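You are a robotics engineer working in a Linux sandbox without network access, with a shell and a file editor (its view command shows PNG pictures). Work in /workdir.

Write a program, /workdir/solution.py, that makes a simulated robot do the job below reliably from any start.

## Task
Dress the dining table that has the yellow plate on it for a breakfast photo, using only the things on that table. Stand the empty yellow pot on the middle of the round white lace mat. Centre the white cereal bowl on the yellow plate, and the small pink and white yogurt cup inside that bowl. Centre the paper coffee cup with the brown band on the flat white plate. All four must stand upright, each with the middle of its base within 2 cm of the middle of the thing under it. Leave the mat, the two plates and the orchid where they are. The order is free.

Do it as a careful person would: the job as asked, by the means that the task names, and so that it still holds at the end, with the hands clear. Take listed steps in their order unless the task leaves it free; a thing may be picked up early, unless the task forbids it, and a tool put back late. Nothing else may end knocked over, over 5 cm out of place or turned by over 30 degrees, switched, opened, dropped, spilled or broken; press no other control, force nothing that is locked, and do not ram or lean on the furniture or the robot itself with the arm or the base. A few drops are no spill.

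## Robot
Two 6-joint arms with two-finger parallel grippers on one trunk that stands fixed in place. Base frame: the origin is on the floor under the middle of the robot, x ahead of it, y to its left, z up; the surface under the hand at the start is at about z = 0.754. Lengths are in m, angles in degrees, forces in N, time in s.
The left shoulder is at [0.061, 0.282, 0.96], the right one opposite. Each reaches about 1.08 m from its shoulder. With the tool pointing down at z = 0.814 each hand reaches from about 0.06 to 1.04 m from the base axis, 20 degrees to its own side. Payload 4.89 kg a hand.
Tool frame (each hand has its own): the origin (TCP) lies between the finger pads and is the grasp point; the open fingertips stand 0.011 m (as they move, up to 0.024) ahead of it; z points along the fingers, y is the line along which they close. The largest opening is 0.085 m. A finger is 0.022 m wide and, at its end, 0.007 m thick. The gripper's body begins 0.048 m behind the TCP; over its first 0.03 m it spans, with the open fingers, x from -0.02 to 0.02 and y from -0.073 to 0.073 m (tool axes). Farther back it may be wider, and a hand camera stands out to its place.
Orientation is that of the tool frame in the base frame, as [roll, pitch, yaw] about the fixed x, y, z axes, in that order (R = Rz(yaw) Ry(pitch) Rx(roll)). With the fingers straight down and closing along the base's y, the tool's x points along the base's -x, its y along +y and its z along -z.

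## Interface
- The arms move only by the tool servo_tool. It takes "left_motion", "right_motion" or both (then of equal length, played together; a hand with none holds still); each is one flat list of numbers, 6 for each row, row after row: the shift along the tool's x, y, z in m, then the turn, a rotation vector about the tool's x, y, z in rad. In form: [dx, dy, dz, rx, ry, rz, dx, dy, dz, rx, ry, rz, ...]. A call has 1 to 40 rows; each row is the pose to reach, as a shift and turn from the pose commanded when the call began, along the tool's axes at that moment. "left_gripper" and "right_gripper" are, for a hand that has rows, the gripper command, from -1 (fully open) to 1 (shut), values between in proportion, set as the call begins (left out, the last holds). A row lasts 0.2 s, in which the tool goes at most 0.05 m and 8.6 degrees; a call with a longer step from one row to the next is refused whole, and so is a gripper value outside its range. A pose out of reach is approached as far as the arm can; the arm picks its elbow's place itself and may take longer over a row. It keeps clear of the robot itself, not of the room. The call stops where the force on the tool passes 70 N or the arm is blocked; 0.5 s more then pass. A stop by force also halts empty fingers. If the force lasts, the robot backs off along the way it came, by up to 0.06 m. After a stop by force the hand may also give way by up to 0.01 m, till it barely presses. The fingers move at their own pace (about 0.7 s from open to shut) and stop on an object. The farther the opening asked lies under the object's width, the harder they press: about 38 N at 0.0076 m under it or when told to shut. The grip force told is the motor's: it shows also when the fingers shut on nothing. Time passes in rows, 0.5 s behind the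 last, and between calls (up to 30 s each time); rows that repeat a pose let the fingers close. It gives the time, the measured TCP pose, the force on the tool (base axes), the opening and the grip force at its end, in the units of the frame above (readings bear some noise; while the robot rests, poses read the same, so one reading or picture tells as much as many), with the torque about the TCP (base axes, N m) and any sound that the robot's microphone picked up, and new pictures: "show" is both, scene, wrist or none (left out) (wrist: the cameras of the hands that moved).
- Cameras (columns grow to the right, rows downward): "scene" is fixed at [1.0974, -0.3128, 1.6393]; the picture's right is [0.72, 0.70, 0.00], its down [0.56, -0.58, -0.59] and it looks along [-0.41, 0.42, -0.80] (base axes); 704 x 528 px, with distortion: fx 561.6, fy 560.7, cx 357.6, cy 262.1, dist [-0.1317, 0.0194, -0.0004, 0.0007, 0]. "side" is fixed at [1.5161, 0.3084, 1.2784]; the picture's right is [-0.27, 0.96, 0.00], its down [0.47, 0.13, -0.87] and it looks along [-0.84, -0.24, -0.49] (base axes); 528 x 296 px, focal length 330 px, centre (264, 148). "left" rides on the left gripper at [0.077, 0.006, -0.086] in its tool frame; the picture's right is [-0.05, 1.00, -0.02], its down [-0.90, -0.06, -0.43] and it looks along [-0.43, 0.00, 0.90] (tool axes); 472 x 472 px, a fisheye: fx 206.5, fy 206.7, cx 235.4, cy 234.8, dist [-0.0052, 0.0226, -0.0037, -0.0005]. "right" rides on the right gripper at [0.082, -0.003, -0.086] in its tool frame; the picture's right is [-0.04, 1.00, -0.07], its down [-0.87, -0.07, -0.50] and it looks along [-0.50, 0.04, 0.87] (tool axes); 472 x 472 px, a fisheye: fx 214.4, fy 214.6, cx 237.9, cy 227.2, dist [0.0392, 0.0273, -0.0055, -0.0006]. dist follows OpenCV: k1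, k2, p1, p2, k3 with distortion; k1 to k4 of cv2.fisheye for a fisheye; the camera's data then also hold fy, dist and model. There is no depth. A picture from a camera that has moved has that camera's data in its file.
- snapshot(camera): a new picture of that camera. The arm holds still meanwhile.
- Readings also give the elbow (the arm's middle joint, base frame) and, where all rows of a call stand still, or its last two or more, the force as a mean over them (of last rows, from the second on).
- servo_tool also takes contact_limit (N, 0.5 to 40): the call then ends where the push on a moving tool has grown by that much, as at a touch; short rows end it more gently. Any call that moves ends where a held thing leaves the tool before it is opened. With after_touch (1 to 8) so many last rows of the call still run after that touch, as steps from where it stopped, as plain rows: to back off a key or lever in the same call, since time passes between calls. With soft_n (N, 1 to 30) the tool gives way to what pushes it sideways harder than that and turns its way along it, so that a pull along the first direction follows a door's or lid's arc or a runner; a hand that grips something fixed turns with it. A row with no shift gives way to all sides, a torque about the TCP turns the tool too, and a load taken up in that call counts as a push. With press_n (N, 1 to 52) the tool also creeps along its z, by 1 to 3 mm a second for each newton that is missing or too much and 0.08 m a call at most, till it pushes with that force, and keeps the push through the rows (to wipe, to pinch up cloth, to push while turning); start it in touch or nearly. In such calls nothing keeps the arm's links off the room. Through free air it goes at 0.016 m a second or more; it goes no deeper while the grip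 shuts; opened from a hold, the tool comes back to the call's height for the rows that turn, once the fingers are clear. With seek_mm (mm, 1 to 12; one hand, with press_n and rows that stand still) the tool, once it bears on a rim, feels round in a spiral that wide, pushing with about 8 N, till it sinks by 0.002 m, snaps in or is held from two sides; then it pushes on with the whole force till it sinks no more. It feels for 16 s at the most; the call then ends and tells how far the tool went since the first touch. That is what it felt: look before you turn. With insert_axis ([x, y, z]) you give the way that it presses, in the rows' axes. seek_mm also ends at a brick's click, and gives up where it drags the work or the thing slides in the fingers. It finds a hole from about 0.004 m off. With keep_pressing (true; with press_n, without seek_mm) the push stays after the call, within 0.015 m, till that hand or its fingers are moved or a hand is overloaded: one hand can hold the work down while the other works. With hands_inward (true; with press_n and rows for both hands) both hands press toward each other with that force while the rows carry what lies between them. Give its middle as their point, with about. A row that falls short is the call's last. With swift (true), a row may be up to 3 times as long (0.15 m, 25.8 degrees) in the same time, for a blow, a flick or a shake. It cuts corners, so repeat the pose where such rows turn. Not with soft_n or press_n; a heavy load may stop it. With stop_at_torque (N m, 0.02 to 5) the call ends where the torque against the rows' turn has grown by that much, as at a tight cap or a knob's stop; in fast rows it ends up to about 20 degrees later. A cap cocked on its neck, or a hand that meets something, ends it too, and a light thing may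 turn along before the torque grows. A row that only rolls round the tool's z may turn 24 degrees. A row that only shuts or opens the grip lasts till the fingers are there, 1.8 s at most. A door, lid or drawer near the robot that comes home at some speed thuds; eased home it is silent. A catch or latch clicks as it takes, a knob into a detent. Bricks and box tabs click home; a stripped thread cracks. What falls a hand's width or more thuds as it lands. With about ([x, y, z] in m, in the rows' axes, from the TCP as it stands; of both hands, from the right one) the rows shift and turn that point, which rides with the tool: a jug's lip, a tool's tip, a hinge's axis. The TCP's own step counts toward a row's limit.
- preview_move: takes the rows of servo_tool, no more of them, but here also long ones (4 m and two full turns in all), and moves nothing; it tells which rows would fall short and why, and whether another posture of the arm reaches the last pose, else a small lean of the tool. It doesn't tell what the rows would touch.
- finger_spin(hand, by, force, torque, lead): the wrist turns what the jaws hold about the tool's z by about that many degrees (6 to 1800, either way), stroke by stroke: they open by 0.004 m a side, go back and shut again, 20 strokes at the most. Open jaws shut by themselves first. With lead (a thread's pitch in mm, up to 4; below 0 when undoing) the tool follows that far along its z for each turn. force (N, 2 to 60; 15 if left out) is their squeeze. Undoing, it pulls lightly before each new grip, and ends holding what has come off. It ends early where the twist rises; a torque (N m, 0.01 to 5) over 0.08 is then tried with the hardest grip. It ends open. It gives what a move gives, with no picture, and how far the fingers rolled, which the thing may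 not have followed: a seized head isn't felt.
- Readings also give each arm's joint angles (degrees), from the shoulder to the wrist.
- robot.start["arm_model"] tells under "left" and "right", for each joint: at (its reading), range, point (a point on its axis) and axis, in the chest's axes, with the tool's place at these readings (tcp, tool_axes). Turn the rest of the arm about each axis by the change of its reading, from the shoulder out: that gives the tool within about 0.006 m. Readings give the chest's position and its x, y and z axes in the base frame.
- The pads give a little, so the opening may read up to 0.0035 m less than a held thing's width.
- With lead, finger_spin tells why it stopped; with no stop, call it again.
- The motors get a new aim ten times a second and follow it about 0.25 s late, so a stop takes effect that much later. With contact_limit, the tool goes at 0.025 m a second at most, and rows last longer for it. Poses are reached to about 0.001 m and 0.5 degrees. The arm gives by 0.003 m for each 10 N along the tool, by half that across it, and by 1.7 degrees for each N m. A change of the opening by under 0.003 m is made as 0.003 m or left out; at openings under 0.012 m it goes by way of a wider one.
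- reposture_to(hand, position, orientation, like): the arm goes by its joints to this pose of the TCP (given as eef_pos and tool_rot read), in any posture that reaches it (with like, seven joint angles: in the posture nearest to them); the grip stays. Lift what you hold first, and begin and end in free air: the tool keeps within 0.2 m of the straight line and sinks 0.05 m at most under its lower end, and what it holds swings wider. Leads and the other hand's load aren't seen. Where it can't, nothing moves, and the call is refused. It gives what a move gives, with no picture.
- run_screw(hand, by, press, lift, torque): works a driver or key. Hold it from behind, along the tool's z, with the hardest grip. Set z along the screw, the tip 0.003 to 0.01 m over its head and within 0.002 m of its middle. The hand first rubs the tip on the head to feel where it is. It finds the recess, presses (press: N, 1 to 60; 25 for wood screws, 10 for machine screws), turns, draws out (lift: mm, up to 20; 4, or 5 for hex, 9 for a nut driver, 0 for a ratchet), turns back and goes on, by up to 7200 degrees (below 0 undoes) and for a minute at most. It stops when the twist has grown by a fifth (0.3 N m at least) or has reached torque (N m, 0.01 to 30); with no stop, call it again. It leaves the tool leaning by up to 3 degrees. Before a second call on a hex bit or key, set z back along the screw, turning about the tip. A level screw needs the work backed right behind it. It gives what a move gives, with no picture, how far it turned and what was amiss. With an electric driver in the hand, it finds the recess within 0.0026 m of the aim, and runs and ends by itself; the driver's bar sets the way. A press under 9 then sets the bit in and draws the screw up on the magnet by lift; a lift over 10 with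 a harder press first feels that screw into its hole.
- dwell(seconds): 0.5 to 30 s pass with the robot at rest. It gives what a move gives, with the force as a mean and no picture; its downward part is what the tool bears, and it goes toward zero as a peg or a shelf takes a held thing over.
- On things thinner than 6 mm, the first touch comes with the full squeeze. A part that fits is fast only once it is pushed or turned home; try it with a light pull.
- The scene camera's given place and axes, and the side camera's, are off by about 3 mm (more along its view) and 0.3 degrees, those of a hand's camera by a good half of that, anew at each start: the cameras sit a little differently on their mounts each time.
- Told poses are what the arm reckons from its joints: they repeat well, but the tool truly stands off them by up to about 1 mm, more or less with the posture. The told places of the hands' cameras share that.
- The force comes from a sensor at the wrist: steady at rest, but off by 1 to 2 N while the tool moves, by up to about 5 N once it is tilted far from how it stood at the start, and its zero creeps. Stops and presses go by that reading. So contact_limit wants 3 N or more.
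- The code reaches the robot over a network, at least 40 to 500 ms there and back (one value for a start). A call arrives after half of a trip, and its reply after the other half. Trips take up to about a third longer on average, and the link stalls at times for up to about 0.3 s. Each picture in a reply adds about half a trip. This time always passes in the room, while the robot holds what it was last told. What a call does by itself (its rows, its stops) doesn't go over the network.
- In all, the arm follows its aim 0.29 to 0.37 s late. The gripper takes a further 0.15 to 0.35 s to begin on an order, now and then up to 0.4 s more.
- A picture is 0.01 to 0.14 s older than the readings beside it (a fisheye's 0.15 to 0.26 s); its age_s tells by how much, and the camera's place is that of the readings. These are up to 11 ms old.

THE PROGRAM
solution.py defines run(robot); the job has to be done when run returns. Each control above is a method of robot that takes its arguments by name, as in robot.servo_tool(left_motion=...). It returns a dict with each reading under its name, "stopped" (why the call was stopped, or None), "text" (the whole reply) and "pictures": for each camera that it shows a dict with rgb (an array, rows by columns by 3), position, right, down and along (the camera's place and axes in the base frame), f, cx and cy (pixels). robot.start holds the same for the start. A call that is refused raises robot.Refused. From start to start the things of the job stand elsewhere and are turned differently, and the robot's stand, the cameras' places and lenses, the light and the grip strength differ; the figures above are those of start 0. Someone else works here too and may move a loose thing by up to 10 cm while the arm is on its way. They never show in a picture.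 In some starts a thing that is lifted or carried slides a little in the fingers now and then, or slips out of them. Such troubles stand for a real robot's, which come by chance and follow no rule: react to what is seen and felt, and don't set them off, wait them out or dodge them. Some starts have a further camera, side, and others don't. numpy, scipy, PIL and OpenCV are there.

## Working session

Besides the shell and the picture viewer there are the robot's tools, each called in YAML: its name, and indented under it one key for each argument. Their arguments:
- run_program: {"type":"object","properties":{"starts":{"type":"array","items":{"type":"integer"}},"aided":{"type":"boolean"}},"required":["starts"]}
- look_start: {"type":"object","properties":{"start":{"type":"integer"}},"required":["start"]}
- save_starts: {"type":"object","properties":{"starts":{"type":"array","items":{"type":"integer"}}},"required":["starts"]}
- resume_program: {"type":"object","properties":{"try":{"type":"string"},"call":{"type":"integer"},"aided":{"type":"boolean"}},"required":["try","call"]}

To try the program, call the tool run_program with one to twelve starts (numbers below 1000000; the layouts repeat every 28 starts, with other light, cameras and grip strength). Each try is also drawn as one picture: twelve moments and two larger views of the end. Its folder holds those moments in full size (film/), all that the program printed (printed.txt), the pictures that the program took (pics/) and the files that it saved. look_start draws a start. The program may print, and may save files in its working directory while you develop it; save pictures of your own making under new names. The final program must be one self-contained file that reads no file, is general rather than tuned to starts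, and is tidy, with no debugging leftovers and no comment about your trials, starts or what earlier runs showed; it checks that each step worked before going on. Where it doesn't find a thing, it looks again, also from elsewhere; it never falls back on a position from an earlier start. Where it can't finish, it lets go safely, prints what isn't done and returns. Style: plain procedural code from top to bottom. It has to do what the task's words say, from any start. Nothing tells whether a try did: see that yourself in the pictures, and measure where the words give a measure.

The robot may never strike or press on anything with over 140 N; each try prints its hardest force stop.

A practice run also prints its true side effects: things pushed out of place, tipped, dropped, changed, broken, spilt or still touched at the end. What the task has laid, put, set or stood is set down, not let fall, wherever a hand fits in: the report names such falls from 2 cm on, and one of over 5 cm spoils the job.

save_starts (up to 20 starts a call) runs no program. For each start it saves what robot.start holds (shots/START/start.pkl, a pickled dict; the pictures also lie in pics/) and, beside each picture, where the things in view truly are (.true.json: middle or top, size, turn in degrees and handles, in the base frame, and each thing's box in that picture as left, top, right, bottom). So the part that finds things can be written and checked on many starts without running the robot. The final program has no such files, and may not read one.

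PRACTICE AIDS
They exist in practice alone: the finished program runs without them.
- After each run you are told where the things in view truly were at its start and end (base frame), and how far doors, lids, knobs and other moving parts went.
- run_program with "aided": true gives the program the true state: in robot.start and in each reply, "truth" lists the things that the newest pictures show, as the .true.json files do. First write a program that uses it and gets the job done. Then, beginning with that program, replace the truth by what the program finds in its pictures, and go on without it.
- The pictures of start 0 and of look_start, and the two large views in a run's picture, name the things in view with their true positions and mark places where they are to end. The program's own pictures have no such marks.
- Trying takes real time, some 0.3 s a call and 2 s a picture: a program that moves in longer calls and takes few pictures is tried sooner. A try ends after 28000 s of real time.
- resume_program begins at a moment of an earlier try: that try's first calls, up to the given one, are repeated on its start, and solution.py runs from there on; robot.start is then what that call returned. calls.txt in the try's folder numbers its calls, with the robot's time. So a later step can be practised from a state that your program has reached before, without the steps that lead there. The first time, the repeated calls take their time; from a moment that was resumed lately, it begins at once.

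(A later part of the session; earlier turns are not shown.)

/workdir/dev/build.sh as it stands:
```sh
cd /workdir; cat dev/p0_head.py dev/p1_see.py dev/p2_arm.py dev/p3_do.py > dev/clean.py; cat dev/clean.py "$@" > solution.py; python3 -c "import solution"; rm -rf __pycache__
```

```bash
cd /workdir && cat dev/p1_see.py && cat dev/p2_arm.py && cat dev/p9_debug.py
```

```text
# ---------------------------------------------------------------- pictures

def ramp(values, zero, one):
    return np.clip((values - zero) / (one - zero), 0, 1)


def make_view(camera, picture, balls, aim):
    """A picture with its colour maps and edge maps.

    balls are the parts of the robot that may hide things; aim is the known error of the camera's mounting (px).
    """
    rgb = cv2.GaussianBlur(picture["rgb"].astype(np.float32), (0, 0), 0.7)
    hue, saturation, high = cv2.split(cv2.cvtColor(rgb, cv2.COLOR_RGB2HSV))
    low = rgb.min(axis=2)
    yellowness = (rgb[..., :2].min(axis=2) - rgb[..., 2]) / (high + 1)
    colours = {"white": ramp(low, 90, 140) * ramp(yellowness, 0.24, 0.08) * ramp(saturation, 0.4, 0.25),
               "yellow": ramp(yellowness / (1 + (255 - high) / 100), 0.03, 0.16) * ramp(np.abs(hue - 57), 32, 22),
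               "brown": ramp(saturation, 0.15, 0.35) * ramp(np.abs(hue - 24), 24, 16),
               "pink": ramp(saturation, 0.15, 0.35) * ramp(np.abs((hue + 195) % 360 - 180), 35, 20)}
    slopes = [cv2.Sobel(layer, cv2.CV_32F, 1 - k, k, scale=1 / 8) for layer in (low, high - 1.2 * low) for k in (0, 1)]
    position = np.array(picture["position"], float)
    balls = balls[np.linalg.norm(balls[:, :3] - position, axis=1) > balls[:, 3] + 0.03]
    return dict(picture, camera=camera, position=position, colours=colours, slopes=np.dstack(slopes), balls=balls,
                aim=aim, axes=np.array([picture["right"], picture["down"], picture["along"]], float))


def project(view, points):
    """Pixels of base-frame points, and whether they lie in the picture."""
    local = (points - view["position"]) @ view["axes"].T
    aside = np.hypot(local[..., 0], local[..., 1]) + 1e-9
    rows, columns = view["rgb"].shape[:2]
    k = np.zeros(5) if view.get("dist") is None else view["dist"]
    if view.get("model") == "fisheye":
        t = np.arctan2(aside, local[..., 2])
        bent = t * np.polyval([k[3], k[2], k[1], k[0], 1], t * t)
        inside = (t < 1.4) & (bent * view["f"] < 0.48 * max(rows, columns))
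    else:
        t = np.minimum(aside / np.maximum(local[..., 2], 1e-6), 1.5)
        bent = t * np.polyval([k[4], k[1], k[0], 1], t * t)
        inside = t < 1.5
    u = view["cx"] + view["aim"][0] + view["f"] * local[..., 0] * bent / aside
    v = view["cy"] + view["aim"][1] + view.get("fy", view["f"]) * local[..., 1] * bent / aside
    return np.stack([u, v], axis=-1), inside & (u > 2) & (u < columns - 3) & (v > 2) & (v < rows - 3)


def sample(image, pixels):
    """The image's values at a two-dimensional array of pixels."""
    return cv2.remap(image, pixels.astype(np.float32), None, cv2.INTER_LINEAR)


# ---------------------------------------------------------------- shape models
# A model is a vector: the foot's x, y, z; rim radius; height; tilt about x and y.

def new_model(name, foot):
    return np.r_[foot, SHAPES[name]["radius"], SHAPES[name]["height"], 0.0, 0.0]


def model_axes(model):
    return Rotation.from_rotvec([model[5], model[6], 0]).as_matrix()


def model_points(model, marks):
    """Base-frame points of marks, which are rows of (angle, share of the radius, share of the height)."""
    angle, out, up = marks[:, :3].T
    radius = model[3] * out
    return model[:3] + np.c_[radius * np.cos(angle), radius * np.sin(angle), model[4] * up] @ model_axes(model).T


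def mark_rows(*columns):
    return np.stack(np.broadcast_arrays(*columns), axis=1).astype(float)


def outline(name, model, eye):
    """Marks on the edges that face the eye, and marks on surfaces with the colour that they should show.

    An edge's row goes on with a small step along it (angle, radius, height), which has the thing's colour on its
    left as seen from the eye, and with its tint: 0 if the edge shows by whiteness, 1 if by colour.
    """
    shape = SHAPES[name]
    around = np.linspace(0, 2 * np.pi, 48 if "wall" in shape else 72, endpoint=False)
    edges = [mark_rows(around, 1, 1, 0.01, 0, 0, shape.get("tint", 0))]
    patches = [(shape["colour"], mark_rows(around[::2], 0.9, 1))]
    if "wall" in shape:
        foot, flare = shape["wall"][0], shape["wall"][1] - shape["wall"][0]
        x, y, z = (eye - model[:3]) @ model_axes(model)
        facing = np.arctan2(y, x)
        span = np.arccos(np.clip(model[3] * (foot + flare * z / model[4]) / np.hypot(x, y), -1, 1))
        if span > 0.7:
            front = facing + np.linspace(-0.8, 0.8, 14) * span
            colour, lower, upper = shape.get("band", (shape["colour"], 0.0, 0.9))
            up = np.linspace(lower + 0.08, upper - 0.08, 8)
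            for way in (1, -1):
                edges.append(mark_rows(facing + way * span, foot + flare * up, up, 0, way * flare * 0.01, way * 0.01, 1))
            if "band" in shape:
                edges.append(mark_rows(front, foot + flare * lower, lower, -0.01, 0, 0, 0))
                edges.append(mark_rows(front, foot + flare * upper, upper, 0.01, 0, 0, 0))
            else:
                edges.append(mark_rows(front, foot, 0.01, 0.01, 0, 0, 1))
            up = np.resize(up[[1, 3, 6]], len(front))
            patches.append((colour, mark_rows(front, foot + flare * up, up)))
    return np.vstack(edges), patches


def behind_disc(eye, points, model, up, radius):
    """Whether the sight lines to points pass through a disc on a model's axis, at a share of its height."""
    axis = model_axes(model)[:, 2]
    middle = model[:3] + axis * model[4] * up
    share = (middle - eye) @ axis / ((points - eye) @ axis - 1e-12)
    return (share > 0) & (share < 0.999) & (np.linalg.norm(eye + share[:, None] * (points - eye) - middle, axis=1) < radius)


def in_sight(view, points, model, others):
    """Which points of a model are in the picture and hidden neither by its own top, other things nor the robot.

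    A thing that stands inside another shows through that one's mouth.
    """
    eye = view["position"]
    clear = project(view, points)[1] & ~behind_disc(eye, points, model, 1, model[3] + 0.002)
    for other in others:
        if np.linalg.norm(model[:2] - other[:2]) < other[3] - model[3]:
            clear &= behind_disc(eye, points, other, 1, other[3] - 0.006) | ~behind_disc(eye, points, other, 1, np.inf)
            continue
        for up in np.linspace(1, 0.1, 1 + int(other[4] / 0.02)):
            clear &= ~behind_disc(eye, points, other, up, other[3] * (0.7 + 0.3 * up) + 0.003)
    rays, balls = points - eye, view["balls"][:, :3] - eye
    share = np.clip(rays @ balls.T / (rays ** 2).sum(axis=1, keepdims=True), 0, 1)
    gaps = np.linalg.norm(share[..., None] * rays[:, None] - balls, axis=2) - view["balls"][:, 3]
    return clear & (gaps > 0).all(axis=1)


def match_edges(view, shift, name, model, others, reach):
    """Seek the picture's edges within reach (m) of the model's outline, which the camera's own error shifts (px).

    Gives for each outline point its miss (px), whether it found an edge, whether it lies white on white, its normal
    and how it moves with the model's numbers, and then the pixels per metre; or None if too little is in sight.
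    """
    marks = outline(name, model, view["position"])[0]
    marks = marks[in_sight(view, model_points(model, marks), model, others)]
    if len(marks) < 15:
        return None
    points = model_points(model, marks)
    pixels = project(view, points)[0]
    along = project(view, model_points(model, marks[:, :3] + marks[:, 3:6]))[0] - pixels
    along /= np.linalg.norm(along, axis=1, keepdims=True) + 1e-12
    normal = np.c_[along[:, 1], -along[:, 0]]
    scale = view["f"] / np.linalg.norm(points - view["position"], axis=1).mean()
    width = max(2.0, reach * scale)
    steps = np.arange(-1.5 * width, 1.5 * width + 0.25, 0.25)
    slopes = sample(view["slopes"], (pixels + shift)[:, None] + steps[:, None] * normal[:, None])
    slopes = slopes[..., :2] + marks[:, 6, None, None] * (slopes[..., 2:] - slopes[..., :2])
    strength = (slopes * normal[:, None]).sum(axis=2) - np.abs((slopes * along[:, None]).sum(axis=2))
    inner = strength[:, 1:-1]
    peaks = (inner >= strength[:, :-2]) & (inner > strength[:, 2:]) & (inner > 7)
    votes = peaks * np.sqrt(np.abs(inner)) * np.exp(-0.5 * (steps[1:-1] / width) ** 2)
    moves = [((project(view, model_points(model + 1e-4 * unit, marks))[0] - pixels) * normal).sum(axis=1) / 1e-4
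             for unit in np.eye(len(model))]
    blank = sample(view["colours"]["white"], (pixels + shift + 2 * normal * [[[1]], [[-1]]])).min(axis=0) > 0.5
    return steps[1:-1][votes.argmax(axis=1)], peaks.any(axis=1), blank, normal, np.array(moves).T, scale


def colour_match(view, shift, name, model, others):
    """How well (0 to 1) the model's surfaces show their colours."""
    match = 1.0
    for colour, marks in outline(name, model, view["position"])[1]:
        points = model_points(model, marks)
        points = points[in_sight(view, points, model, others)]
        if len(points) > 5:
            shown = sample(view["colours"][colour], (project(view, points)[0] + shift)[None])
            match = min(match, np.percentile(shown, 65))
    return match


def fit_model(views, name, guess, spread, others):
    """Fit a model to the edges in all views, keeping within about spread of the guess.

    Gives the model and, for each view that has it in sight, (view, outline points, share confirmed, camera's shift).
    """
    count = len(guess)
    model, shifts, support = guess.copy(), np.zeros((len(views), 2)), []
    for reach in (0.014, 0.012, 0.009, 0.006, 0.004, 0.004, 0.003, 0.003):
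        stiffness = np.r_[1 / spread ** 2, np.ones(shifts.size)]
        rows, misses, support = [np.zeros((0, len(stiffness)))], [np.zeros(0)], []
        for k, view in enumerate(views):
            match = match_edges(view, shifts[k], name, model, others, reach)
            if match is None:
                continue
            miss, found, blank, normal, moves, scale = match
            own = slice(count + 2 * k, count + 2 * k + 2)
            mounting = np.hypot(0.003 * scale, np.radians(0.3) * view["f"])
            stiffness[own] = (mounting * (0.6 if view["camera"] in ("left", "right") else 1.0)) ** -2
            noise = np.hypot(0.6, SHAPES[name]["rough"] * scale)
            weight = found / (2 * noise) / np.hypot(1, miss / max(noise, 0.3 * reach * scale)) ** 2
            block = np.zeros((len(miss), len(stiffness)))
            block[:, :count], block[:, own] = moves, normal
            rows.append(block * weight[:, None])
            misses.append(miss * weight)
            confirmed = found & (np.abs(miss) < 1.8 * noise)
            excused = 0.7 * np.sum(blank & ~confirmed) if "band" in SHAPES[name] else 0
            support.append((k, len(miss) - excused, confirmed.sum()))
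        rows, misses = np.vstack(rows), np.concatenate(misses)
        pull = stiffness * np.r_[guess - model, -shifts.ravel()]
        step = np.linalg.solve(rows.T @ rows + np.diag(stiffness), rows.T @ misses + pull)
        model, shifts = model + step[:count], shifts + step[count:].reshape(-1, 2)
    return model, [(views[k], points, confirmed / points * colour_match(views[k], shifts[k], name, model, others), shifts[k])
                   for k, points, confirmed in support]


def confidence(support):
    """The share of the outline in sight that the pictures confirm; a short stretch of outline counts for less."""
    return sum(points * share for _, points, share, _ in support) / (10 + sum(points for _, points, _, _ in support))


def likely_places(views, name, level):
    """Places on the table where the views show a rim of the thing's size and colour, and its band."""
    shape, cell = SHAPES[name], 0.005
    grid = np.stack(np.meshgrid(np.arange(0.2, 1.4, cell), np.arange(-1.2, 1.2, cell), [level]), axis=-1)[:, :, 0]
    span = np.arange(-30, 31) * cell
    beyond = np.hypot(*np.meshgrid(span, span)) - shape["radius"]
    outside = (beyond > 0) & (beyond < 0.015)
    signs = [(shape["colour"], 1.0, (beyond < 0) & (beyond > -0.015))]
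    if "band" in shape:
        signs.append((shape["band"][0], 0.5, beyond < 0))
    score = np.zeros(grid.shape[:2])
    for colour, up, inside in signs:
        kernel = inside / inside.sum() - outside / outside.sum()
        for view in views:
            pixels, shown = project(view, grid + UP * shape["height"] * up)
            from_above = sample(view["colours"][colour], pixels) * shown
            score += np.maximum(cv2.filter2D(from_above, -1, kernel), 0) ** 1.5
    places = []
    for _ in range(5):
        places.append(grid[np.unravel_index(score.argmax(), score.shape)])
        score[np.linalg.norm(grid - places[-1], axis=2) < 0.03] = -1
    return places


# ---------------------------------------------------------------- the arms' build
# A pose is a pair: the TCP's place and the tool's axes as the columns of a matrix.

def arm_sizes(start, hand):
    """The arm's base and link lengths, from the robot's own model."""
    model = start["arm_model"][hand]
    point, axis = np.array(model["point"]), np.array(model["axis"])
    across = axis[1] / np.linalg.norm(axis[1])
    return dict(base=start["chest position"] + point[0],
                upper=np.linalg.norm(np.cross(point[3] - point[1], across)),
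                fore=np.linalg.norm(np.cross(point[4] - point[3], across)),
                aside=(point[6] - point[0]) @ across,
                wrist=abs((point[6] - point[5]) @ axis[5]),
                tool=abs((model["tcp"] - point[5]) @ axis[6]))


def posture(arm, pose, opening):
    """The arm at a pose: its stretch (1 is straight), the last joint's roll (degrees) and balls that cover it."""
    place, axes = pose
    wrist = place - arm["tool"] * axes[:, 2]
    x, y = (wrist - arm["base"])[:2]
    heading = np.arctan2(y, x) - np.arcsin(np.clip(arm["aside"] / np.hypot(x, y), -1, 1))
    ahead, across = np.array([np.cos(heading), np.sin(heading), 0]), np.array([-np.sin(heading), np.cos(heading), 0])
    link = np.cross(axes[:, 2], across)
    link /= np.linalg.norm(link)
    roll = np.degrees(np.arctan2(link @ axes[:, 1], -link @ axes[:, 0]))
    knuckle = wrist - arm["wrist"] * link
    cuff = knuckle - arm["aside"] * across
    out, up = (cuff - arm["base"]) @ ahead, (cuff - arm["base"])[2]
    span = np.hypot(out, up)
    cosine = (arm["upper"] ** 2 + span ** 2 - arm["fore"] ** 2) / (2 * arm["upper"] * span)
    rise = np.arctan2(up, out) + np.arccos(np.clip(cosine, -1, 1))
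    elbow = arm["base"] + arm["upper"] * (np.cos(rise) * ahead + np.sin(rise) * UP)
    half, tip = opening / 2, 0.024 - 0.013 * (opening / OPEN) ** 2
    finger = np.array([[0, half + 0.004, tip - 0.009, 0.013], [0, half + 0.005, tip - 0.027, 0.014],
                       [0, half + 0.012, tip - 0.05, 0.022], [0, 0.6 * half + 0.025, tip - 0.072, 0.026],
                       [0, 0.048, -0.075, 0.027]])
    gripper = np.vstack([finger, finger * [1, -1, 1, 1], GRIPPER_BODY])
    links = [(wrist, knuckle, 3, 0.052), (knuckle, cuff, 3, 0.052), (cuff, elbow, 9, 0.055),
             (elbow + arm["aside"] * across, arm["base"] + arm["aside"] * across, 8, 0.065)]
    balls = [np.c_[place + gripper[:, :3] @ axes.T, gripper[:, 3]]]
    balls += [np.linspace(np.r_[first, radius], np.r_[last, radius], count) for first, last, count, radius in links]
    return span / (arm["upper"] + arm["fore"]), roll, np.vstack(balls)


# ---- practice only
import pickle as _pk, time as _time
_N={'short crock':'pot','plastic lace doily':'mat','cereal bowl':'bowl','waffle plate':'yellow plate','yogurt cup':'yogurt','paper coffee cup':'cup','breakfast plate':'white plate'}
_T={}; _LOG=[]; _L=[]; _EV=[]; _C={}
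def _p(*a): _L.append(' '.join(str(x) for x in a))
def _ev(*a): _p('**',*a); _EV.append(' '.join(str(x) for x in a))
def _truth(r):
    for t in r.get('truth') or []: _T[_N.get(t['name'],t['name'])]=t
def _keep(state,views):
    _LOG.append(dict(truth=dict(_T),state=_pk.loads(_pk.dumps({k:(v if k!='now' else {a:b for a,b in v.items() if a!='pictures'}) for k,v in state.items() if k!='robot'})),
        pics={v['camera']:dict({k:v[k] for k in('position','right','down','along','f','fy','cx','cy','dist','model') if k in v},png=cv2.imencode('.png',v['rgb'])[1]) for v in views}))
def look(state,hands):
    pics={}
    for c in list(state['aims'])+list(hands):
        r=state['robot'].snapshot(camera=c); _truth(r); pics[c]=r['pictures'][c]
    views=make_views(state,pics)
    _keep(state,views); _p('look',len(_LOG)-1,hands)
    return views
def _wrap(name,after,before=None):
    f=globals()[name]
    def g(*a,**k):
        b=before(*a,**k) if before else None
        r=f(*a,**k); after(r,b,*a,**k); return r
    globals()[name]=g
def _upd(r,b,state,views,*a,**k):
    out=[]
    for n in SHAPES:
        m=state['things'].get(n)
        if m is None: out.append(n+':none'); continue
        s=f"{n[:4]}{'' if state['seen'][n] else '?'}:{_C.pop(n,-1):.2f}"
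        if n in _T:
            e=(m[:3]+model_axes(m)[:,2]*m[4]/2-_T[n]['centre'])*1000
            s+='(%.0f,%.0f,%.0f)'%tuple(e)
            if _T[n]['tilt']>1 or np.linalg.norm(m[5:])>.03: s+='t%.0f/%d'%(np.degrees(np.linalg.norm(m[5:])),_T[n]['tilt'])
            if np.linalg.norm(e)>9 and state['seen'][n]: _ev('look',len(_LOG)-1,'off',s)
        if n in b and np.linalg.norm(b[n][:2]-m[:2])>.012: _ev('look',len(_LOG)-1,n,'moved',np.round((m-b[n])[:2],3))
        out.append(s)
    _p('   ',*out)
_wrap('update',_upd,lambda state,*a,**k:dict(state['things']))
_wrap('fit_model',lambda r,b,views,name,*a:_C.__setitem__(name,max(_C.get(name,0),confidence(r[1]))))
def _mv(r,b,state,hand,goal,*a,**k):
    n=state['now']; _p('  move',hand,r,'t',n['clock'],np.round(goal[0],3),'err',np.round((tool_pose(state,hand)[0]-goal[0])*1000),'F',n[hand+'_force'],'op',n[hand+'_opening'],n[hand+'_grip_force'],(n['stopped'] or '')[:90])
    if not r and not (k.get('contact_limit') and state['held'] and 'force on' in (n['stopped'] or '')): _ev('t',n['clock'],'move failed',(n['stopped'] or 'short')[:130])
_wrap('move',_mv)
_wrap('set_fingers',lambda r,b,state,hand,o:_p('  fingers',hand,round(o,4),state['now'][hand+'_opening'],state['now'][hand+'_grip_force'],state['now'][hand+'_force'],state['now']['stopped'] or ''))
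_wrap('plan_grasp',lambda r,b,state,name:(_p('**',name,r),_EV.append(name+('' if r else ' NOPLAN'))))
_wrap('look_from',lambda r,b,state,*a:_ev('look_from',[n for n in SHAPES if not state['seen'].get(n)]))
_wrap('survey',lambda r,b,state,views:_p('table',state['table']),lambda state,views:_keep(state,views))
def _heard(r,b,state,*a,**k):
    if 'heard' in state['now']['text']: _ev('t',state['now']['clock'],'HEARD',state['now'].get('heard'))
_wrap('move',_heard); _wrap('set_fingers',_heard)
_wrap('squeeze',lambda r,b,state,hand,name:_ev('sq',r,state['now'][hand+'_opening'],state['now'][hand+'_grip_force']) if name in('yogurt','bowl') or not r else 0)
def _slide(r,b,views,name,guess,spread,o):
    if spread[0]==0.01:
        d=r[0]-guess; _p('    inhand',name,np.round(d[:3]*1000),np.round(np.degrees(r[0][5:])),round(confidence(r[1]),2))
        if np.linalg.norm(d[:3])>.005 or np.linalg.norm(d[5:])>.07 or confidence(r[1])<SEEN: _ev('SLID',name,np.round(d[:3]*1000),np.round(np.degrees(d[5:])),round(confidence(r[1]),2))
_wrap('fit_model',_slide)
_run=run
def run(robot):
    _truth(robot.start); t=_time.process_time()
    try: _run(robot)
    finally:
        _pk.dump(_LOG,open('log.pkl','wb')); open('trace.txt','w').write('\n'.join(_L)+'\n')
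        print(' | '.join(_EV)[:700],'| cpu %.0f'%(_time.process_time()-t))
```

```bash
cd /workdir && sh dev/build.sh dev/p9_debug.py && wc -l solution.py
```

```text
865 solution.py
```

run_program:
  starts: [112,113,114,115,116,117,118,119,120,121,122,123]

```text
start 112: the program ran to its end; ended at 264 s after 145 calls; force stops 0; side effects: none; picture: runs/045_start112/film.png
truly, at the start (base frame, m): short crock middle [0.794, -0.213, 0.815], turned -175.0 degrees; plastic lace doily middle [0.949, -0.054, 0.755], turned -175.0 degrees; cereal bowl middle [1.027, 0.209, 0.779], turned -175.0 degrees; waffle plate middle [0.783, 0.203, 0.762], turned -175.0 degrees; yogurt cup middle [0.895, 0.37, 0.785], turned -175.0 degrees; paper coffee cup middle [0.591, -0.21, 0.808], turned -175.0 degrees; breakfast plate middle [0.65, 0.004, 0.762], turned -175.0 degrees
truly, at the end (base frame, m): short crock middle [0.951, -0.054, 0.816], turned -175.0 degrees; plastic lace doily middle [0.95, -0.054, 0.755], turned -175.0 degrees; cereal bowl middle [0.783, 0.204, 0.783], turned 179.0 degrees; waffle plate middle [0.784, 0.203, 0.762], turned -175.0 degrees; yogurt cup middle [0.782, 0.203, 0.793], turned -176.0 degrees; paper coffee cup middle [0.651, 0.005, 0.812], turned -173.0 degrees; breakfast plate middle [0.65, 0.003, 0.762], turned -175.0 degrees
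The table is dressed.
bowl | sq True 0.0029 42.5 | SLID bowl [ 1. -4.  3.] [ 3. -1.] 0.94 | yogurt | sq True 0.066 13.1 | look 12 cup moved [ 0.003 -0.015] | pot | look 13 cup moved [-0.002  0.012] | cup | cpu 24

start 113: the program ran to its end; ended at 217 s after 155 calls; force stops 0; side effects: none; picture: runs/045_start113/film.png
truly, at the start (base frame, m): short crock middle [0.787, -0.313, 0.817], turned -180.0 degrees; plastic lace doily middle [0.954, -0.167, 0.758], turned -180.0 degrees; cereal bowl middle [1.051, 0.09, 0.783], turned -180.0 degrees; waffle plate middle [0.807, 0.103, 0.766], turned -180.0 degrees; yogurt cup middle [0.93, 0.26, 0.789], turned -180.0 degrees; paper coffee cup middle [0.585, -0.295, 0.812], turned -180.0 degrees; breakfast plate middle [0.659, -0.087, 0.766], turned -180.0 degrees
truly, at the end (base frame, m): short crock middle [0.954, -0.167, 0.818], turned -175.0 degrees; plastic lace doily middle [0.954, -0.166, 0.758], turned -180.0 degrees; cereal bowl middle [0.808, 0.102, 0.787], turned 177.0 degrees; waffle plate middle [0.807, 0.103, 0.766], turned -180.0 degrees; yogurt cup middle [0.809, 0.102, 0.797], turned 180.0 degrees; paper coffee cup middle [0.662, -0.086, 0.816], turned -178.0 degrees; breakfast plate middle [0.659, -0.087, 0.766], turned -180.0 degrees
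The table is dressed.
bowl | sq True 0.0051 59.1 | yogurt | look 8 yogurt moved [0.076 0.001] | yogurt | sq True 0.0688 2.9 | pot | cup | cpu 24

start 114: the program ran to its end; ended at 203 s after 153 calls; force stops 0; side effects: none; picture: runs/045_start114/film.png
truly, at the start (base frame, m): short crock middle [0.807, -0.26, 0.807], turned -177.0 degrees; plastic lace doily middle [0.969, -0.108, 0.753], turned -177.0 degrees; cereal bowl middle [1.057, 0.152, 0.778], turned -177.0 degrees; waffle plate middle [0.813, 0.156, 0.761], turned -177.0 degrees; yogurt cup middle [0.93, 0.318, 0.784], turned -177.0 degrees; paper coffee cup middle [0.605, -0.249, 0.807], turned -177.0 degrees; breakfast plate middle [0.672, -0.038, 0.761], turned -177.0 degrees
truly, at the end (base frame, m): short crock middle [0.969, -0.108, 0.808], turned -178.0 degrees; plastic lace doily middle [0.969, -0.106, 0.753], turned -177.0 degrees; cereal bowl middle [0.812, 0.155, 0.782], turned -178.0 degrees; waffle plate middle [0.812, 0.156, 0.761], turned -178.0 degrees; yogurt cup middle [0.813, 0.155, 0.792], turned -178.0 degrees; paper coffee cup middle [0.673, -0.038, 0.811], turned -176.0 degrees; breakfast plate middle [0.672, -0.038, 0.761], turned -177.0 degrees
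The table is dressed.
bowl | sq True 0.0055 86.6 | yogurt | sq True 0.0665 3.7 | pot | look 16 cup moved [-0.002 -0.015] | SLID pot [ 7. -1. -1.] [-1. -4.] 0.82 | cup | cpu 22

start 115: the program ran to its end; ended at 194 s after 146 calls; force stops 0; side effects: none; picture: runs/045_start115/film.png
truly, at the start (base frame, m): short crock middle [0.769, -0.282, 0.816], turned -180.0 degrees; plastic lace doily middle [0.937, -0.136, 0.76], turned -180.0 degrees; cereal bowl middle [1.035, 0.119, 0.785], turned -180.0 degrees; waffle plate middle [0.792, 0.134, 0.768], turned -180.0 degrees; yogurt cup middle [0.916, 0.291, 0.791], turned -180.0 degrees; paper coffee cup middle [0.567, -0.263, 0.814], turned -180.0 degrees; breakfast plate middle [0.643, -0.054, 0.768], turned -180.0 degrees
truly, at the end (base frame, m): short crock middle [0.938, -0.137, 0.817], turned -174.0 degrees; plastic lace doily middle [0.937, -0.136, 0.76], turned -180.0 degrees; cereal bowl middle [0.795, 0.132, 0.789], turned 177.0 degrees; waffle plate middle [0.792, 0.134, 0.768], turned -180.0 degrees; yogurt cup middle [0.796, 0.133, 0.799], turned 180.0 degrees; paper coffee cup middle [0.642, -0.054, 0.818], turned -177.0 degrees; breakfast plate middle [0.643, -0.054, 0.768], turned -180.0 degrees
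The table is dressed.
bowl | sq True 0.0056 40.1 | yogurt | sq True 0.0643 11.3 | pot | cup | cpu 23

start 116: the program ran to its end; ended at 197 s after 148 calls; force stops 0; side effects: none; picture: runs/045_start116/film.png
truly, at the start (base frame, m): short crock middle [0.776, 0.331, 0.818], turned -138.0 degrees; plastic lace doily middle [0.804, 0.551, 0.763], turned -138.0 degrees; cereal bowl middle [0.707, 0.808, 0.787], turned -138.0 degrees; waffle plate middle [0.516, 0.656, 0.771], turned -138.0 degrees; yogurt cup middle [0.504, 0.855, 0.794], turned -138.0 degrees; paper coffee cup middle [0.614, 0.211, 0.817], turned -138.0 degrees; breakfast plate middle [0.531, 0.416, 0.771], turned -138.0 degrees
truly, at the end (base frame, m): short crock middle [0.804, 0.551, 0.819], turned -132.0 degrees; plastic lace doily middle [0.804, 0.551, 0.763], turned -138.0 degrees; cereal bowl middle [0.516, 0.656, 0.791], turned -142.0 degrees; waffle plate middle [0.516, 0.656, 0.77], turned -138.0 degrees; yogurt cup middle [0.517, 0.656, 0.801], turned -136.0 degrees; paper coffee cup middle [0.532, 0.416, 0.821], turned -139.0 degrees; breakfast plate middle [0.53, 0.416, 0.771], turned -138.0 degrees
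The table is dressed.
bowl | sq True 0.0048 65.6 | yogurt | sq True 0.0668 1.9 | pot | cup | cpu 24

start 117: the program ran to its end; ended at 203 s after 144 calls; force stops 0; side effects: none; picture: runs/045_start117/film.png
truly, at the start (base frame, m): short crock middle [0.763, 0.275, 0.808], turned -137.0 degrees; plastic lace doily middle [0.788, 0.496, 0.748], turned -137.0 degrees; cereal bowl middle [0.688, 0.751, 0.772], turned -137.0 degrees; waffle plate middle [0.499, 0.597, 0.756], turned -137.0 degrees; yogurt cup middle [0.484, 0.796, 0.779], turned -137.0 degrees; paper coffee cup middle [0.602, 0.153, 0.802], turned -137.0 degrees; breakfast plate middle [0.517, 0.357, 0.756], turned -137.0 degrees
truly, at the end (base frame, m): short crock middle [0.787, 0.496, 0.809], turned -139.0 degrees; plastic lace doily middle [0.788, 0.496, 0.748], turned -137.0 degrees; cereal bowl middle [0.499, 0.596, 0.776], turned -136.0 degrees; waffle plate middle [0.499, 0.597, 0.756], turned -137.0 degrees; yogurt cup middle [0.498, 0.596, 0.786], turned -138.0 degrees; paper coffee cup middle [0.518, 0.358, 0.806], turned -140.0 degrees; breakfast plate middle [0.516, 0.357, 0.756], turned -137.0 degrees
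The table is dressed.
bowl | sq True 0.0029 80.9 | yogurt | sq True 0.0688 3.4 | pot | SLID pot [ 1. -5.  3.] [-3. -2.] 0.86 | cup | cpu 23

start 118: the program ran to its end; ended at 303 s after 201 calls; force stops 0; side effects: none; picture: runs/045_start118/film.png
truly, at the start (base frame, m): short crock middle [0.753, -0.257, 0.816], turned -177.0 degrees; plastic lace doily middle [0.914, -0.104, 0.762], turned -177.0 degrees; cereal bowl middle [1.002, 0.155, 0.787], turned -177.0 degrees; waffle plate middle [0.758, 0.159, 0.77], turned -177.0 degrees; yogurt cup middle [0.875, 0.321, 0.793], turned -177.0 degrees; paper coffee cup middle [0.551, -0.247, 0.816], turned -177.0 degrees; breakfast plate middle [0.617, -0.036, 0.77], turned -177.0 degrees
truly, at the end (base frame, m): short crock middle [0.917, -0.104, 0.817], turned 171.0 degrees; plastic lace doily middle [0.915, -0.104, 0.762], turned -177.0 degrees; cereal bowl middle [0.758, 0.16, 0.791], turned 178.0 degrees; waffle plate middle [0.758, 0.159, 0.77], turned -177.0 degrees; yogurt cup middle [0.759, 0.16, 0.801], turned -180.0 degrees; paper coffee cup middle [0.617, -0.033, 0.82], turned -174.0 degrees; breakfast plate middle [0.617, -0.036, 0.77], turned -177.0 degrees
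The table is dressed.
bowl | sq True 0.0028 77.6 | yogurt | sq True 0.0664 2.5 | SLID yogurt [-1. -2. -7.] [-0. -2.] 0.41 | SLID yogurt [-1. -2. -8.] [-0. -2.] 0.41 | yogurt | sq True 0.0652 5.6 | pot | cup | cpu 31

start 119: the program ran to its end; ended at 286 s after 199 calls; force stops 0; side effects: none; picture: runs/045_start119/film.png
truly, at the start (base frame, m): short crock middle [0.79, -0.284, 0.814], turned -180.0 degrees; plastic lace doily middle [0.958, -0.139, 0.76], turned -180.0 degrees; cereal bowl middle [1.057, 0.117, 0.784], turned -180.0 degrees; waffle plate middle [0.813, 0.131, 0.767], turned -180.0 degrees; yogurt cup middle [0.938, 0.288, 0.79], turned -180.0 degrees; paper coffee cup middle [0.589, -0.265, 0.814], turned -180.0 degrees; breakfast plate middle [0.664, -0.057, 0.767], turned -180.0 degrees
truly, at the end (base frame, m): short crock middle [0.957, -0.14, 0.815], turned -179.0 degrees; plastic lace doily middle [0.958, -0.138, 0.76], turned -180.0 degrees; cereal bowl middle [1.103, 0.03, 0.784], turned -179.0 degrees; waffle plate middle [0.813, 0.131, 0.767], turned -180.0 degrees; yogurt cup middle [0.938, 0.288, 0.79], turned -180.0 degrees; paper coffee cup middle [0.664, -0.057, 0.818], turned -180.0 degrees; breakfast plate middle [0.664, -0.057, 0.767], turned -180.0 degrees
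Not done: the bowl is not seen to stand upright on the middle of the yellow plate.
Not done: the yogurt is not seen to stand upright on the middle of the bowl.
bowl | look 2 bowl moved [ 0.044 -0.087] | bowl NOPLAN | bowl | t 34.8 move failed short | bowl NOPLAN | yogurt NOPLAN | yogurt NOPLAN | yogurt NOPLAN | yogurt NOPLAN | pot | SLID pot [0. 5. 1.] [ 2. -0.] 0.78 | cup | bowl | bowl NOPLAN | bowl NOPLAN | bowl NOPLAN | yogurt NOPLAN | yogurt NOPLAN | yogurt NOPLAN | yogurt NOPLAN | bowl | bowl NOPLAN | bowl NOPLAN | bowl NOPLAN | yogurt NOPLAN | yogurt NOPLAN | yogurt NOPLAN | yogurt NOPLAN | cpu 53

start 120: the program ran to its end; ended at 259 s after 150 calls; force stops 0; side effects: none; picture: runs/045_start120/film.png
truly, at the start (base frame, m): short crock middle [0.804, -0.232, 0.819], turned -177.0 degrees; plastic lace doily middle [0.963, -0.078, 0.765], turned -177.0 degrees; cereal bowl middle [1.048, 0.183, 0.789], turned -177.0 degrees; waffle plate middle [0.804, 0.184, 0.772], turned -177.0 degrees; yogurt cup middle [0.92, 0.347, 0.796], turned -177.0 degrees; paper coffee cup middle [0.601, -0.223, 0.819], turned -177.0 degrees; breakfast plate middle [0.666, -0.012, 0.772], turned -177.0 degrees
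truly, at the end (base frame, m): short crock middle [0.962, -0.078, 0.82], turned -178.0 degrees; plastic lace doily middle [0.963, -0.078, 0.765], turned -177.0 degrees; cereal bowl middle [0.805, 0.182, 0.793], turned -179.0 degrees; waffle plate middle [0.804, 0.184, 0.772], turned -177.0 degrees; yogurt cup middle [0.806, 0.182, 0.803], turned -178.0 degrees; paper coffee cup middle [0.665, -0.012, 0.823], turned -178.0 degrees; breakfast plate middle [0.666, -0.012, 0.772], turned -177.0 degrees
The table is dressed.
look_from ['bowl'] | bowl | sq True 0.0055 38.9 | yogurt | sq True 0.0655 10.5 | pot | cup | cpu 25

start 121: the program ran to its end; ended at 196 s after 150 calls; force stops 0; side effects: none; picture: runs/045_start121/film.png
truly, at the start (base frame, m): short crock middle [0.776, -0.156, 0.813], turned -173.0 degrees; plastic lace doily middle [0.926, 0.007, 0.758], turned -173.0 degrees; cereal bowl middle [0.996, 0.272, 0.782], turned -173.0 degrees; waffle plate middle [0.752, 0.259, 0.765], turned -173.0 degrees; yogurt cup middle [0.858, 0.429, 0.789], turned -173.0 degrees; paper coffee cup middle [0.573, -0.159, 0.812], turned -173.0 degrees; breakfast plate middle [0.625, 0.056, 0.765], turned -173.0 degrees
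truly, at the end (base frame, m): short crock middle [0.927, 0.007, 0.814], turned -175.0 degrees; plastic lace doily middle [0.926, 0.008, 0.758], turned -173.0 degrees; cereal bowl middle [0.752, 0.258, 0.786], turned -169.0 degrees; waffle plate middle [0.752, 0.259, 0.765], turned -174.0 degrees; yogurt cup middle [0.753, 0.257, 0.797], turned -175.0 degrees; paper coffee cup middle [0.626, 0.054, 0.816], turned -171.0 degrees; breakfast plate middle [0.625, 0.056, 0.765], turned -173.0 degrees
The table is dressed.
bowl | sq True 0.0026 66.1 | SLID bowl [-4.  3.  2.] [-0. -2.] 0.89 | yogurt | sq True 0.0677 3.0 | pot | cup | cpu 22

start 122: the program ran to its end; ended at 216 s after 151 calls; force stops 0; side effects: none; picture: runs/045_start122/film.png
truly, at the start (base frame, m): short crock middle [0.829, -0.165, 0.816], turned -175.0 degrees; plastic lace doily middle [0.983, -0.005, 0.759], turned -175.0 degrees; cereal bowl middle [1.06, 0.258, 0.784], turned -175.0 degrees; waffle plate middle [0.816, 0.251, 0.767], turned -175.0 degrees; yogurt cup middle [0.926, 0.418, 0.79], turned -175.0 degrees; paper coffee cup middle [0.626, -0.163, 0.813], turned -175.0 degrees; breakfast plate middle [0.684, 0.051, 0.767], turned -175.0 degrees
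truly, at the end (base frame, m): short crock middle [0.984, -0.004, 0.817], turned -174.0 degrees; plastic lace doily middle [0.983, -0.005, 0.759], turned -175.0 degrees; cereal bowl middle [0.817, 0.252, 0.788], turned 180.0 degrees; waffle plate middle [0.816, 0.251, 0.767], turned -175.0 degrees; yogurt cup middle [0.816, 0.249, 0.798], turned -177.0 degrees; paper coffee cup middle [0.686, 0.052, 0.817], turned -176.0 degrees; breakfast plate middle [0.684, 0.051, 0.767], turned -175.0 degrees
The table is dressed.
bowl | sq True 0.004 91.2 | SLID bowl [-3. -5.  2.] [ 2. -0.] 0.88 | yogurt | sq True 0.0671 2.9 | pot | cup | cpu 23

start 123: the program ran to its end; ended at 245 s after 141 calls; force stops 0; side effects: none; picture: runs/045_start123/film.png
truly, at the start (base frame, m): short crock middle [0.777, 0.286, 0.824], turned -142.0 degrees; plastic lace doily middle [0.819, 0.504, 0.764], turned -142.0 degrees; cereal bowl middle [0.74, 0.767, 0.788], turned -142.0 degrees; waffle plate middle [0.539, 0.628, 0.771], turned -142.0 degrees; yogurt cup middle [0.54, 0.828, 0.794], turned -142.0 degrees; paper coffee cup middle [0.606, 0.177, 0.817], turned -142.0 degrees; breakfast plate middle [0.538, 0.388, 0.771], turned -142.0 degrees
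truly, at the end (base frame, m): short crock middle [0.82, 0.506, 0.825], turned -141.0 degrees; plastic lace doily middle [0.819, 0.504, 0.764], turned -142.0 degrees; cereal bowl middle [0.539, 0.629, 0.792], turned -147.0 degrees; waffle plate middle [0.539, 0.628, 0.771], turned -142.0 degrees; yogurt cup middle [0.54, 0.63, 0.802], turned -141.0 degrees; paper coffee cup middle [0.539, 0.388, 0.821], turned -145.0 degrees; breakfast plate middle [0.538, 0.388, 0.771], turned -142.0 degrees
The table is dressed.
bowl | sq True 0.0035 46.7 | SLID bowl [ 5. -1.  1.] [-1.  3.] 0.89 | yogurt | sq True 0.0668 7.2 | pot | SLID pot [ 4. -7.  2.] [-3. -1.] 0.76 | cup | cpu 23
```

```bash
cd /workdir && head -70 runs/045_start119/trace.txt | cut -c1-220; grep -n "" runs/045_start119/calls.txt | head -40 | cut -c1-200
```

```text
    yell:0.94 whit:0.93 mat:0.91 bowl:0.96 pot:0.85 cup:0.84 yogu:0.69
    yell:0.94 whit:0.93 mat:0.95 bowl:0.96 pot:0.85 cup:0.83 yogu:0.69
table 0.761481077188982
** bowl ('left', (150, 0, 0))
  move right True t 7.2 [ 0.48  -0.483  1.091] err [-0. -0.  0.] F [-0.3, 0.0, 0.0] op 0.0853 0.1 
  fingers left 0.035 0.0351 0.1 [0.3, -0.1, 0.1] 
  move left True t 14.2 [0.971 0.167 0.961] err [-1.  1. -0.] F [-1.6, -1.1, 1.7] op 0.0351 0.0 
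look 1 ['left']
    yell:0.92 whit:0.94 mat:0.90 bowl:0.92 pot:0.88 cup:0.85 yogu:0.86
  move left True t 18.9 [0.975 0.167 0.851] err [-0. -1.  0.] F [-1.7, -1.6, 2.2] op 0.0351 0.2 
look 2 ['left']
** look 2 bowl moved [ 0.044 -0.087]
    yell:0.91 whit:0.93 mat:0.92 bowl:0.94 pot:0.88 cup:0.84 yogu:0.82
look 3 ['left']
    yell:0.91 whit:0.93 mat:0.93 bowl:0.94 pot:0.88 cup:0.84 yogu:0.81
** bowl None
look 4 ('left', 'right')
    yell:0.94 whit:0.95 mat:0.92 bowl:0.94 pot:0.88 cup:0.86 yogu:0.80
** bowl ('left', (195, 40, 180))
  fingers left 0.035 0.0351 0.1 [-1.1, -1.5, 1.9] 
  move left True t 31.9 [0.974 0.166 0.961] err [ 0.  0. -1.] F [-1.2, -1.7, 1.1] op 0.0351 0.0 
  move left False t 34.8 [0.99  0.106 0.961] err [-10.  33.   0.] F [-1.0, -0.9, 1.5] op 0.0351 0.0 
** t 34.8 move failed short
  move left True t 40.9 [1.006 0.046 0.961] err [ 0. -0. -1.] F [-2.2, -2.1, 2.9] op 0.0351 0.1 
look 5 ['left']
    yell:0.89 whit:0.93 mat:0.91 bowl:0.94 pot:0.78 cup:0.84 yogu:0.82
look 6 ['left']
    yell:0.90 whit:0.93 mat:0.91 bowl:0.94 pot:0.78 cup:0.84 yogu:0.82
** bowl None
look 7 ('left', 'right')
    yell:0.93 whit:0.95 mat:0.91 bowl:0.94 pot:0.77 cup:0.86 yogu:0.83
** yogurt None
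look 8 ('left', 'right')
    yell:0.93 whit:0.95 mat:0.91 bowl:0.94 pot:0.77 cup:0.86 yogu:0.82
** yogurt None
look 9 ('left', 'right')
    yell:0.93 whit:0.95 mat:0.91 bowl:0.94 pot:0.79 cup:0.86 yogu:0.82
** yogurt None
look 10 ('left', 'right')
    yell:0.93 whit:0.95 mat:0.91 bowl:0.94 pot:0.77 cup:0.86 yogu:0.82
** yogurt None
look 11 ('left', 'right')
    yell:0.93 whit:0.95 mat:0.91 bowl:0.94 pot:0.74 cup:0.86 yogu:0.82
** pot ('right', (255, 20, 180))
  move left True t 74.6 [0.48  0.483 1.091] err [-1. -1.  3.] F [0.9, -0.7, 0.2] op 0.0351 0.1 
  fingers right 0.035 0.0348 0.1 [-0.2, -0.2, 0.1] 
  move right True t 81.2 [ 0.757 -0.329  0.961] err [ 0. -0.  0.] F [0.0, -0.7, 0.3] op 0.0348 0.0 
look 12 ['right']
    yell:0.91 whit:0.93 mat:0.93 bowl:0.94 pot:0.88 cup:0.79 yogu:0.86
  move right True t 85.7 [ 0.756 -0.325  0.916] err [0. 1. 0.] F [0.3, -0.5, 0.5] op 0.0348 0.0 
look 13 ['right']
    yell:0.90 whit:0.93 mat:0.95 bowl:0.94 pot:0.85 cup:0.81 yogu:0.86
  move right True t 92.3 [ 0.779 -0.321  0.861] err [-0. -1. -0.] F [0.3, -0.1, 0.6] op 0.0348 0.1 
look 14 ['right']
    yell:-1.00 whit:-1.00 mat:-1.00 bowl:-1.00 pot:0.80 cup:-1.00 yogu:-1.00
  fingers right 0.0 0.0087 76.8 [0.1, -0.8, 0.4] 
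  move right True t 98.9 [ 0.779 -0.322  0.879] err [0. 0. 0.] F [0.5, -0.5, -1.8] op 0.0087 76.7 
look 15 ['right']
    inhand pot [0. 5. 1.] [ 2. -0.] 0.78
** SLID pot [0. 5. 1.] [ 2. -0.] 0.78
    yell:0.90 whit:0.92 mat:0.93 bowl:0.94 pot:0.78 cup:0.68 yogu:0.86
  move right True t 103.4 [ 0.779 -0.322  0.883] err [ 0. -0.  0.] F [0.3, -0.3, -1.2] op 0.0087 76.8 
  move right True t 107.6 [ 0.946 -0.178  0.883] err [-0. -0. -1.] F [-0.5, -0.8, -1.1] op 0.0087 76.9 
look 16 ['right']
    inhand pot [0. 0. 1.] [ 0. -0.] 0.77
    yell:0.84 whit:0.88 mat:0.88 bowl:0.93 pot:0.77 cup:0.79 yogu:0.86
  move right True t 111.7 [ 0.946 -0.179  0.882] err [ 0. -0.  0.] F [-0.2, -0.5, -1.6] op 0.0087 76.6 
  move right False t 114.4 [ 0.946 -0.179  0.852] err [ 0.  0. 11.] F [0.6, -0.1, 0.1] op 0.0087 76.8 stopped in row 9 (right hand): the force on the tool changed by as much as was asked; the 
  fingers right 0.0187 0.0188 0.1 [0.3, -0.2, 0.2] 
  fingers right 0.035 0.0348 0.0 [0.5, -0.6, 0.1] 
1:1 7.2 s servo_tool
2:2 9.7 s servo_tool
3:3 14.2 s servo_tool
4:4 14.6 s snapshot
5:5 15.1 s snapshot
6:6 15.7 s snapshot
7:7 18.9 s servo_tool
8:8 19.3 s snapshot
9:9 19.9 s snapshot
10:10 20.5 s snapshot
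11:11 21.9 s snapshot
12:12 22.5 s snapshot
13:13 23.1 s snapshot
14:14 24.5 s snapshot
15:15 25.1 s snapshot
16:16 25.7 s snapshot
17:17 26.3 s snapshot
18:18 29.1 s servo_tool
19:19 31.9 s servo_tool
20:20 34.8 s servo_tool
21:21 40.9 s servo_tool
22:22 41.4 s snapshot
23:23 42.1 s snapshot
24:24 42.7 s snapshot
25:25 43.8 s snapshot
26:26 44.4 s snapshot
27:27 45.1 s snapshot
28:28 46.5 s snapshot
29:29 47.1 s snapshot
30:30 47.7 s snapshot
31:31 48.3 s snapshot
32:32 50.7 s snapshot
33:33 51.3 s snapshot
34:34 51.9 s snapshot
35:35 52.5 s snapshot
36:36 54.8 s snapshot
37:37 55.4 s snapshot
38:38 56.0 s snapshot
39:39 56.6 s snapshot
40:40 59.0 s snapshot
```

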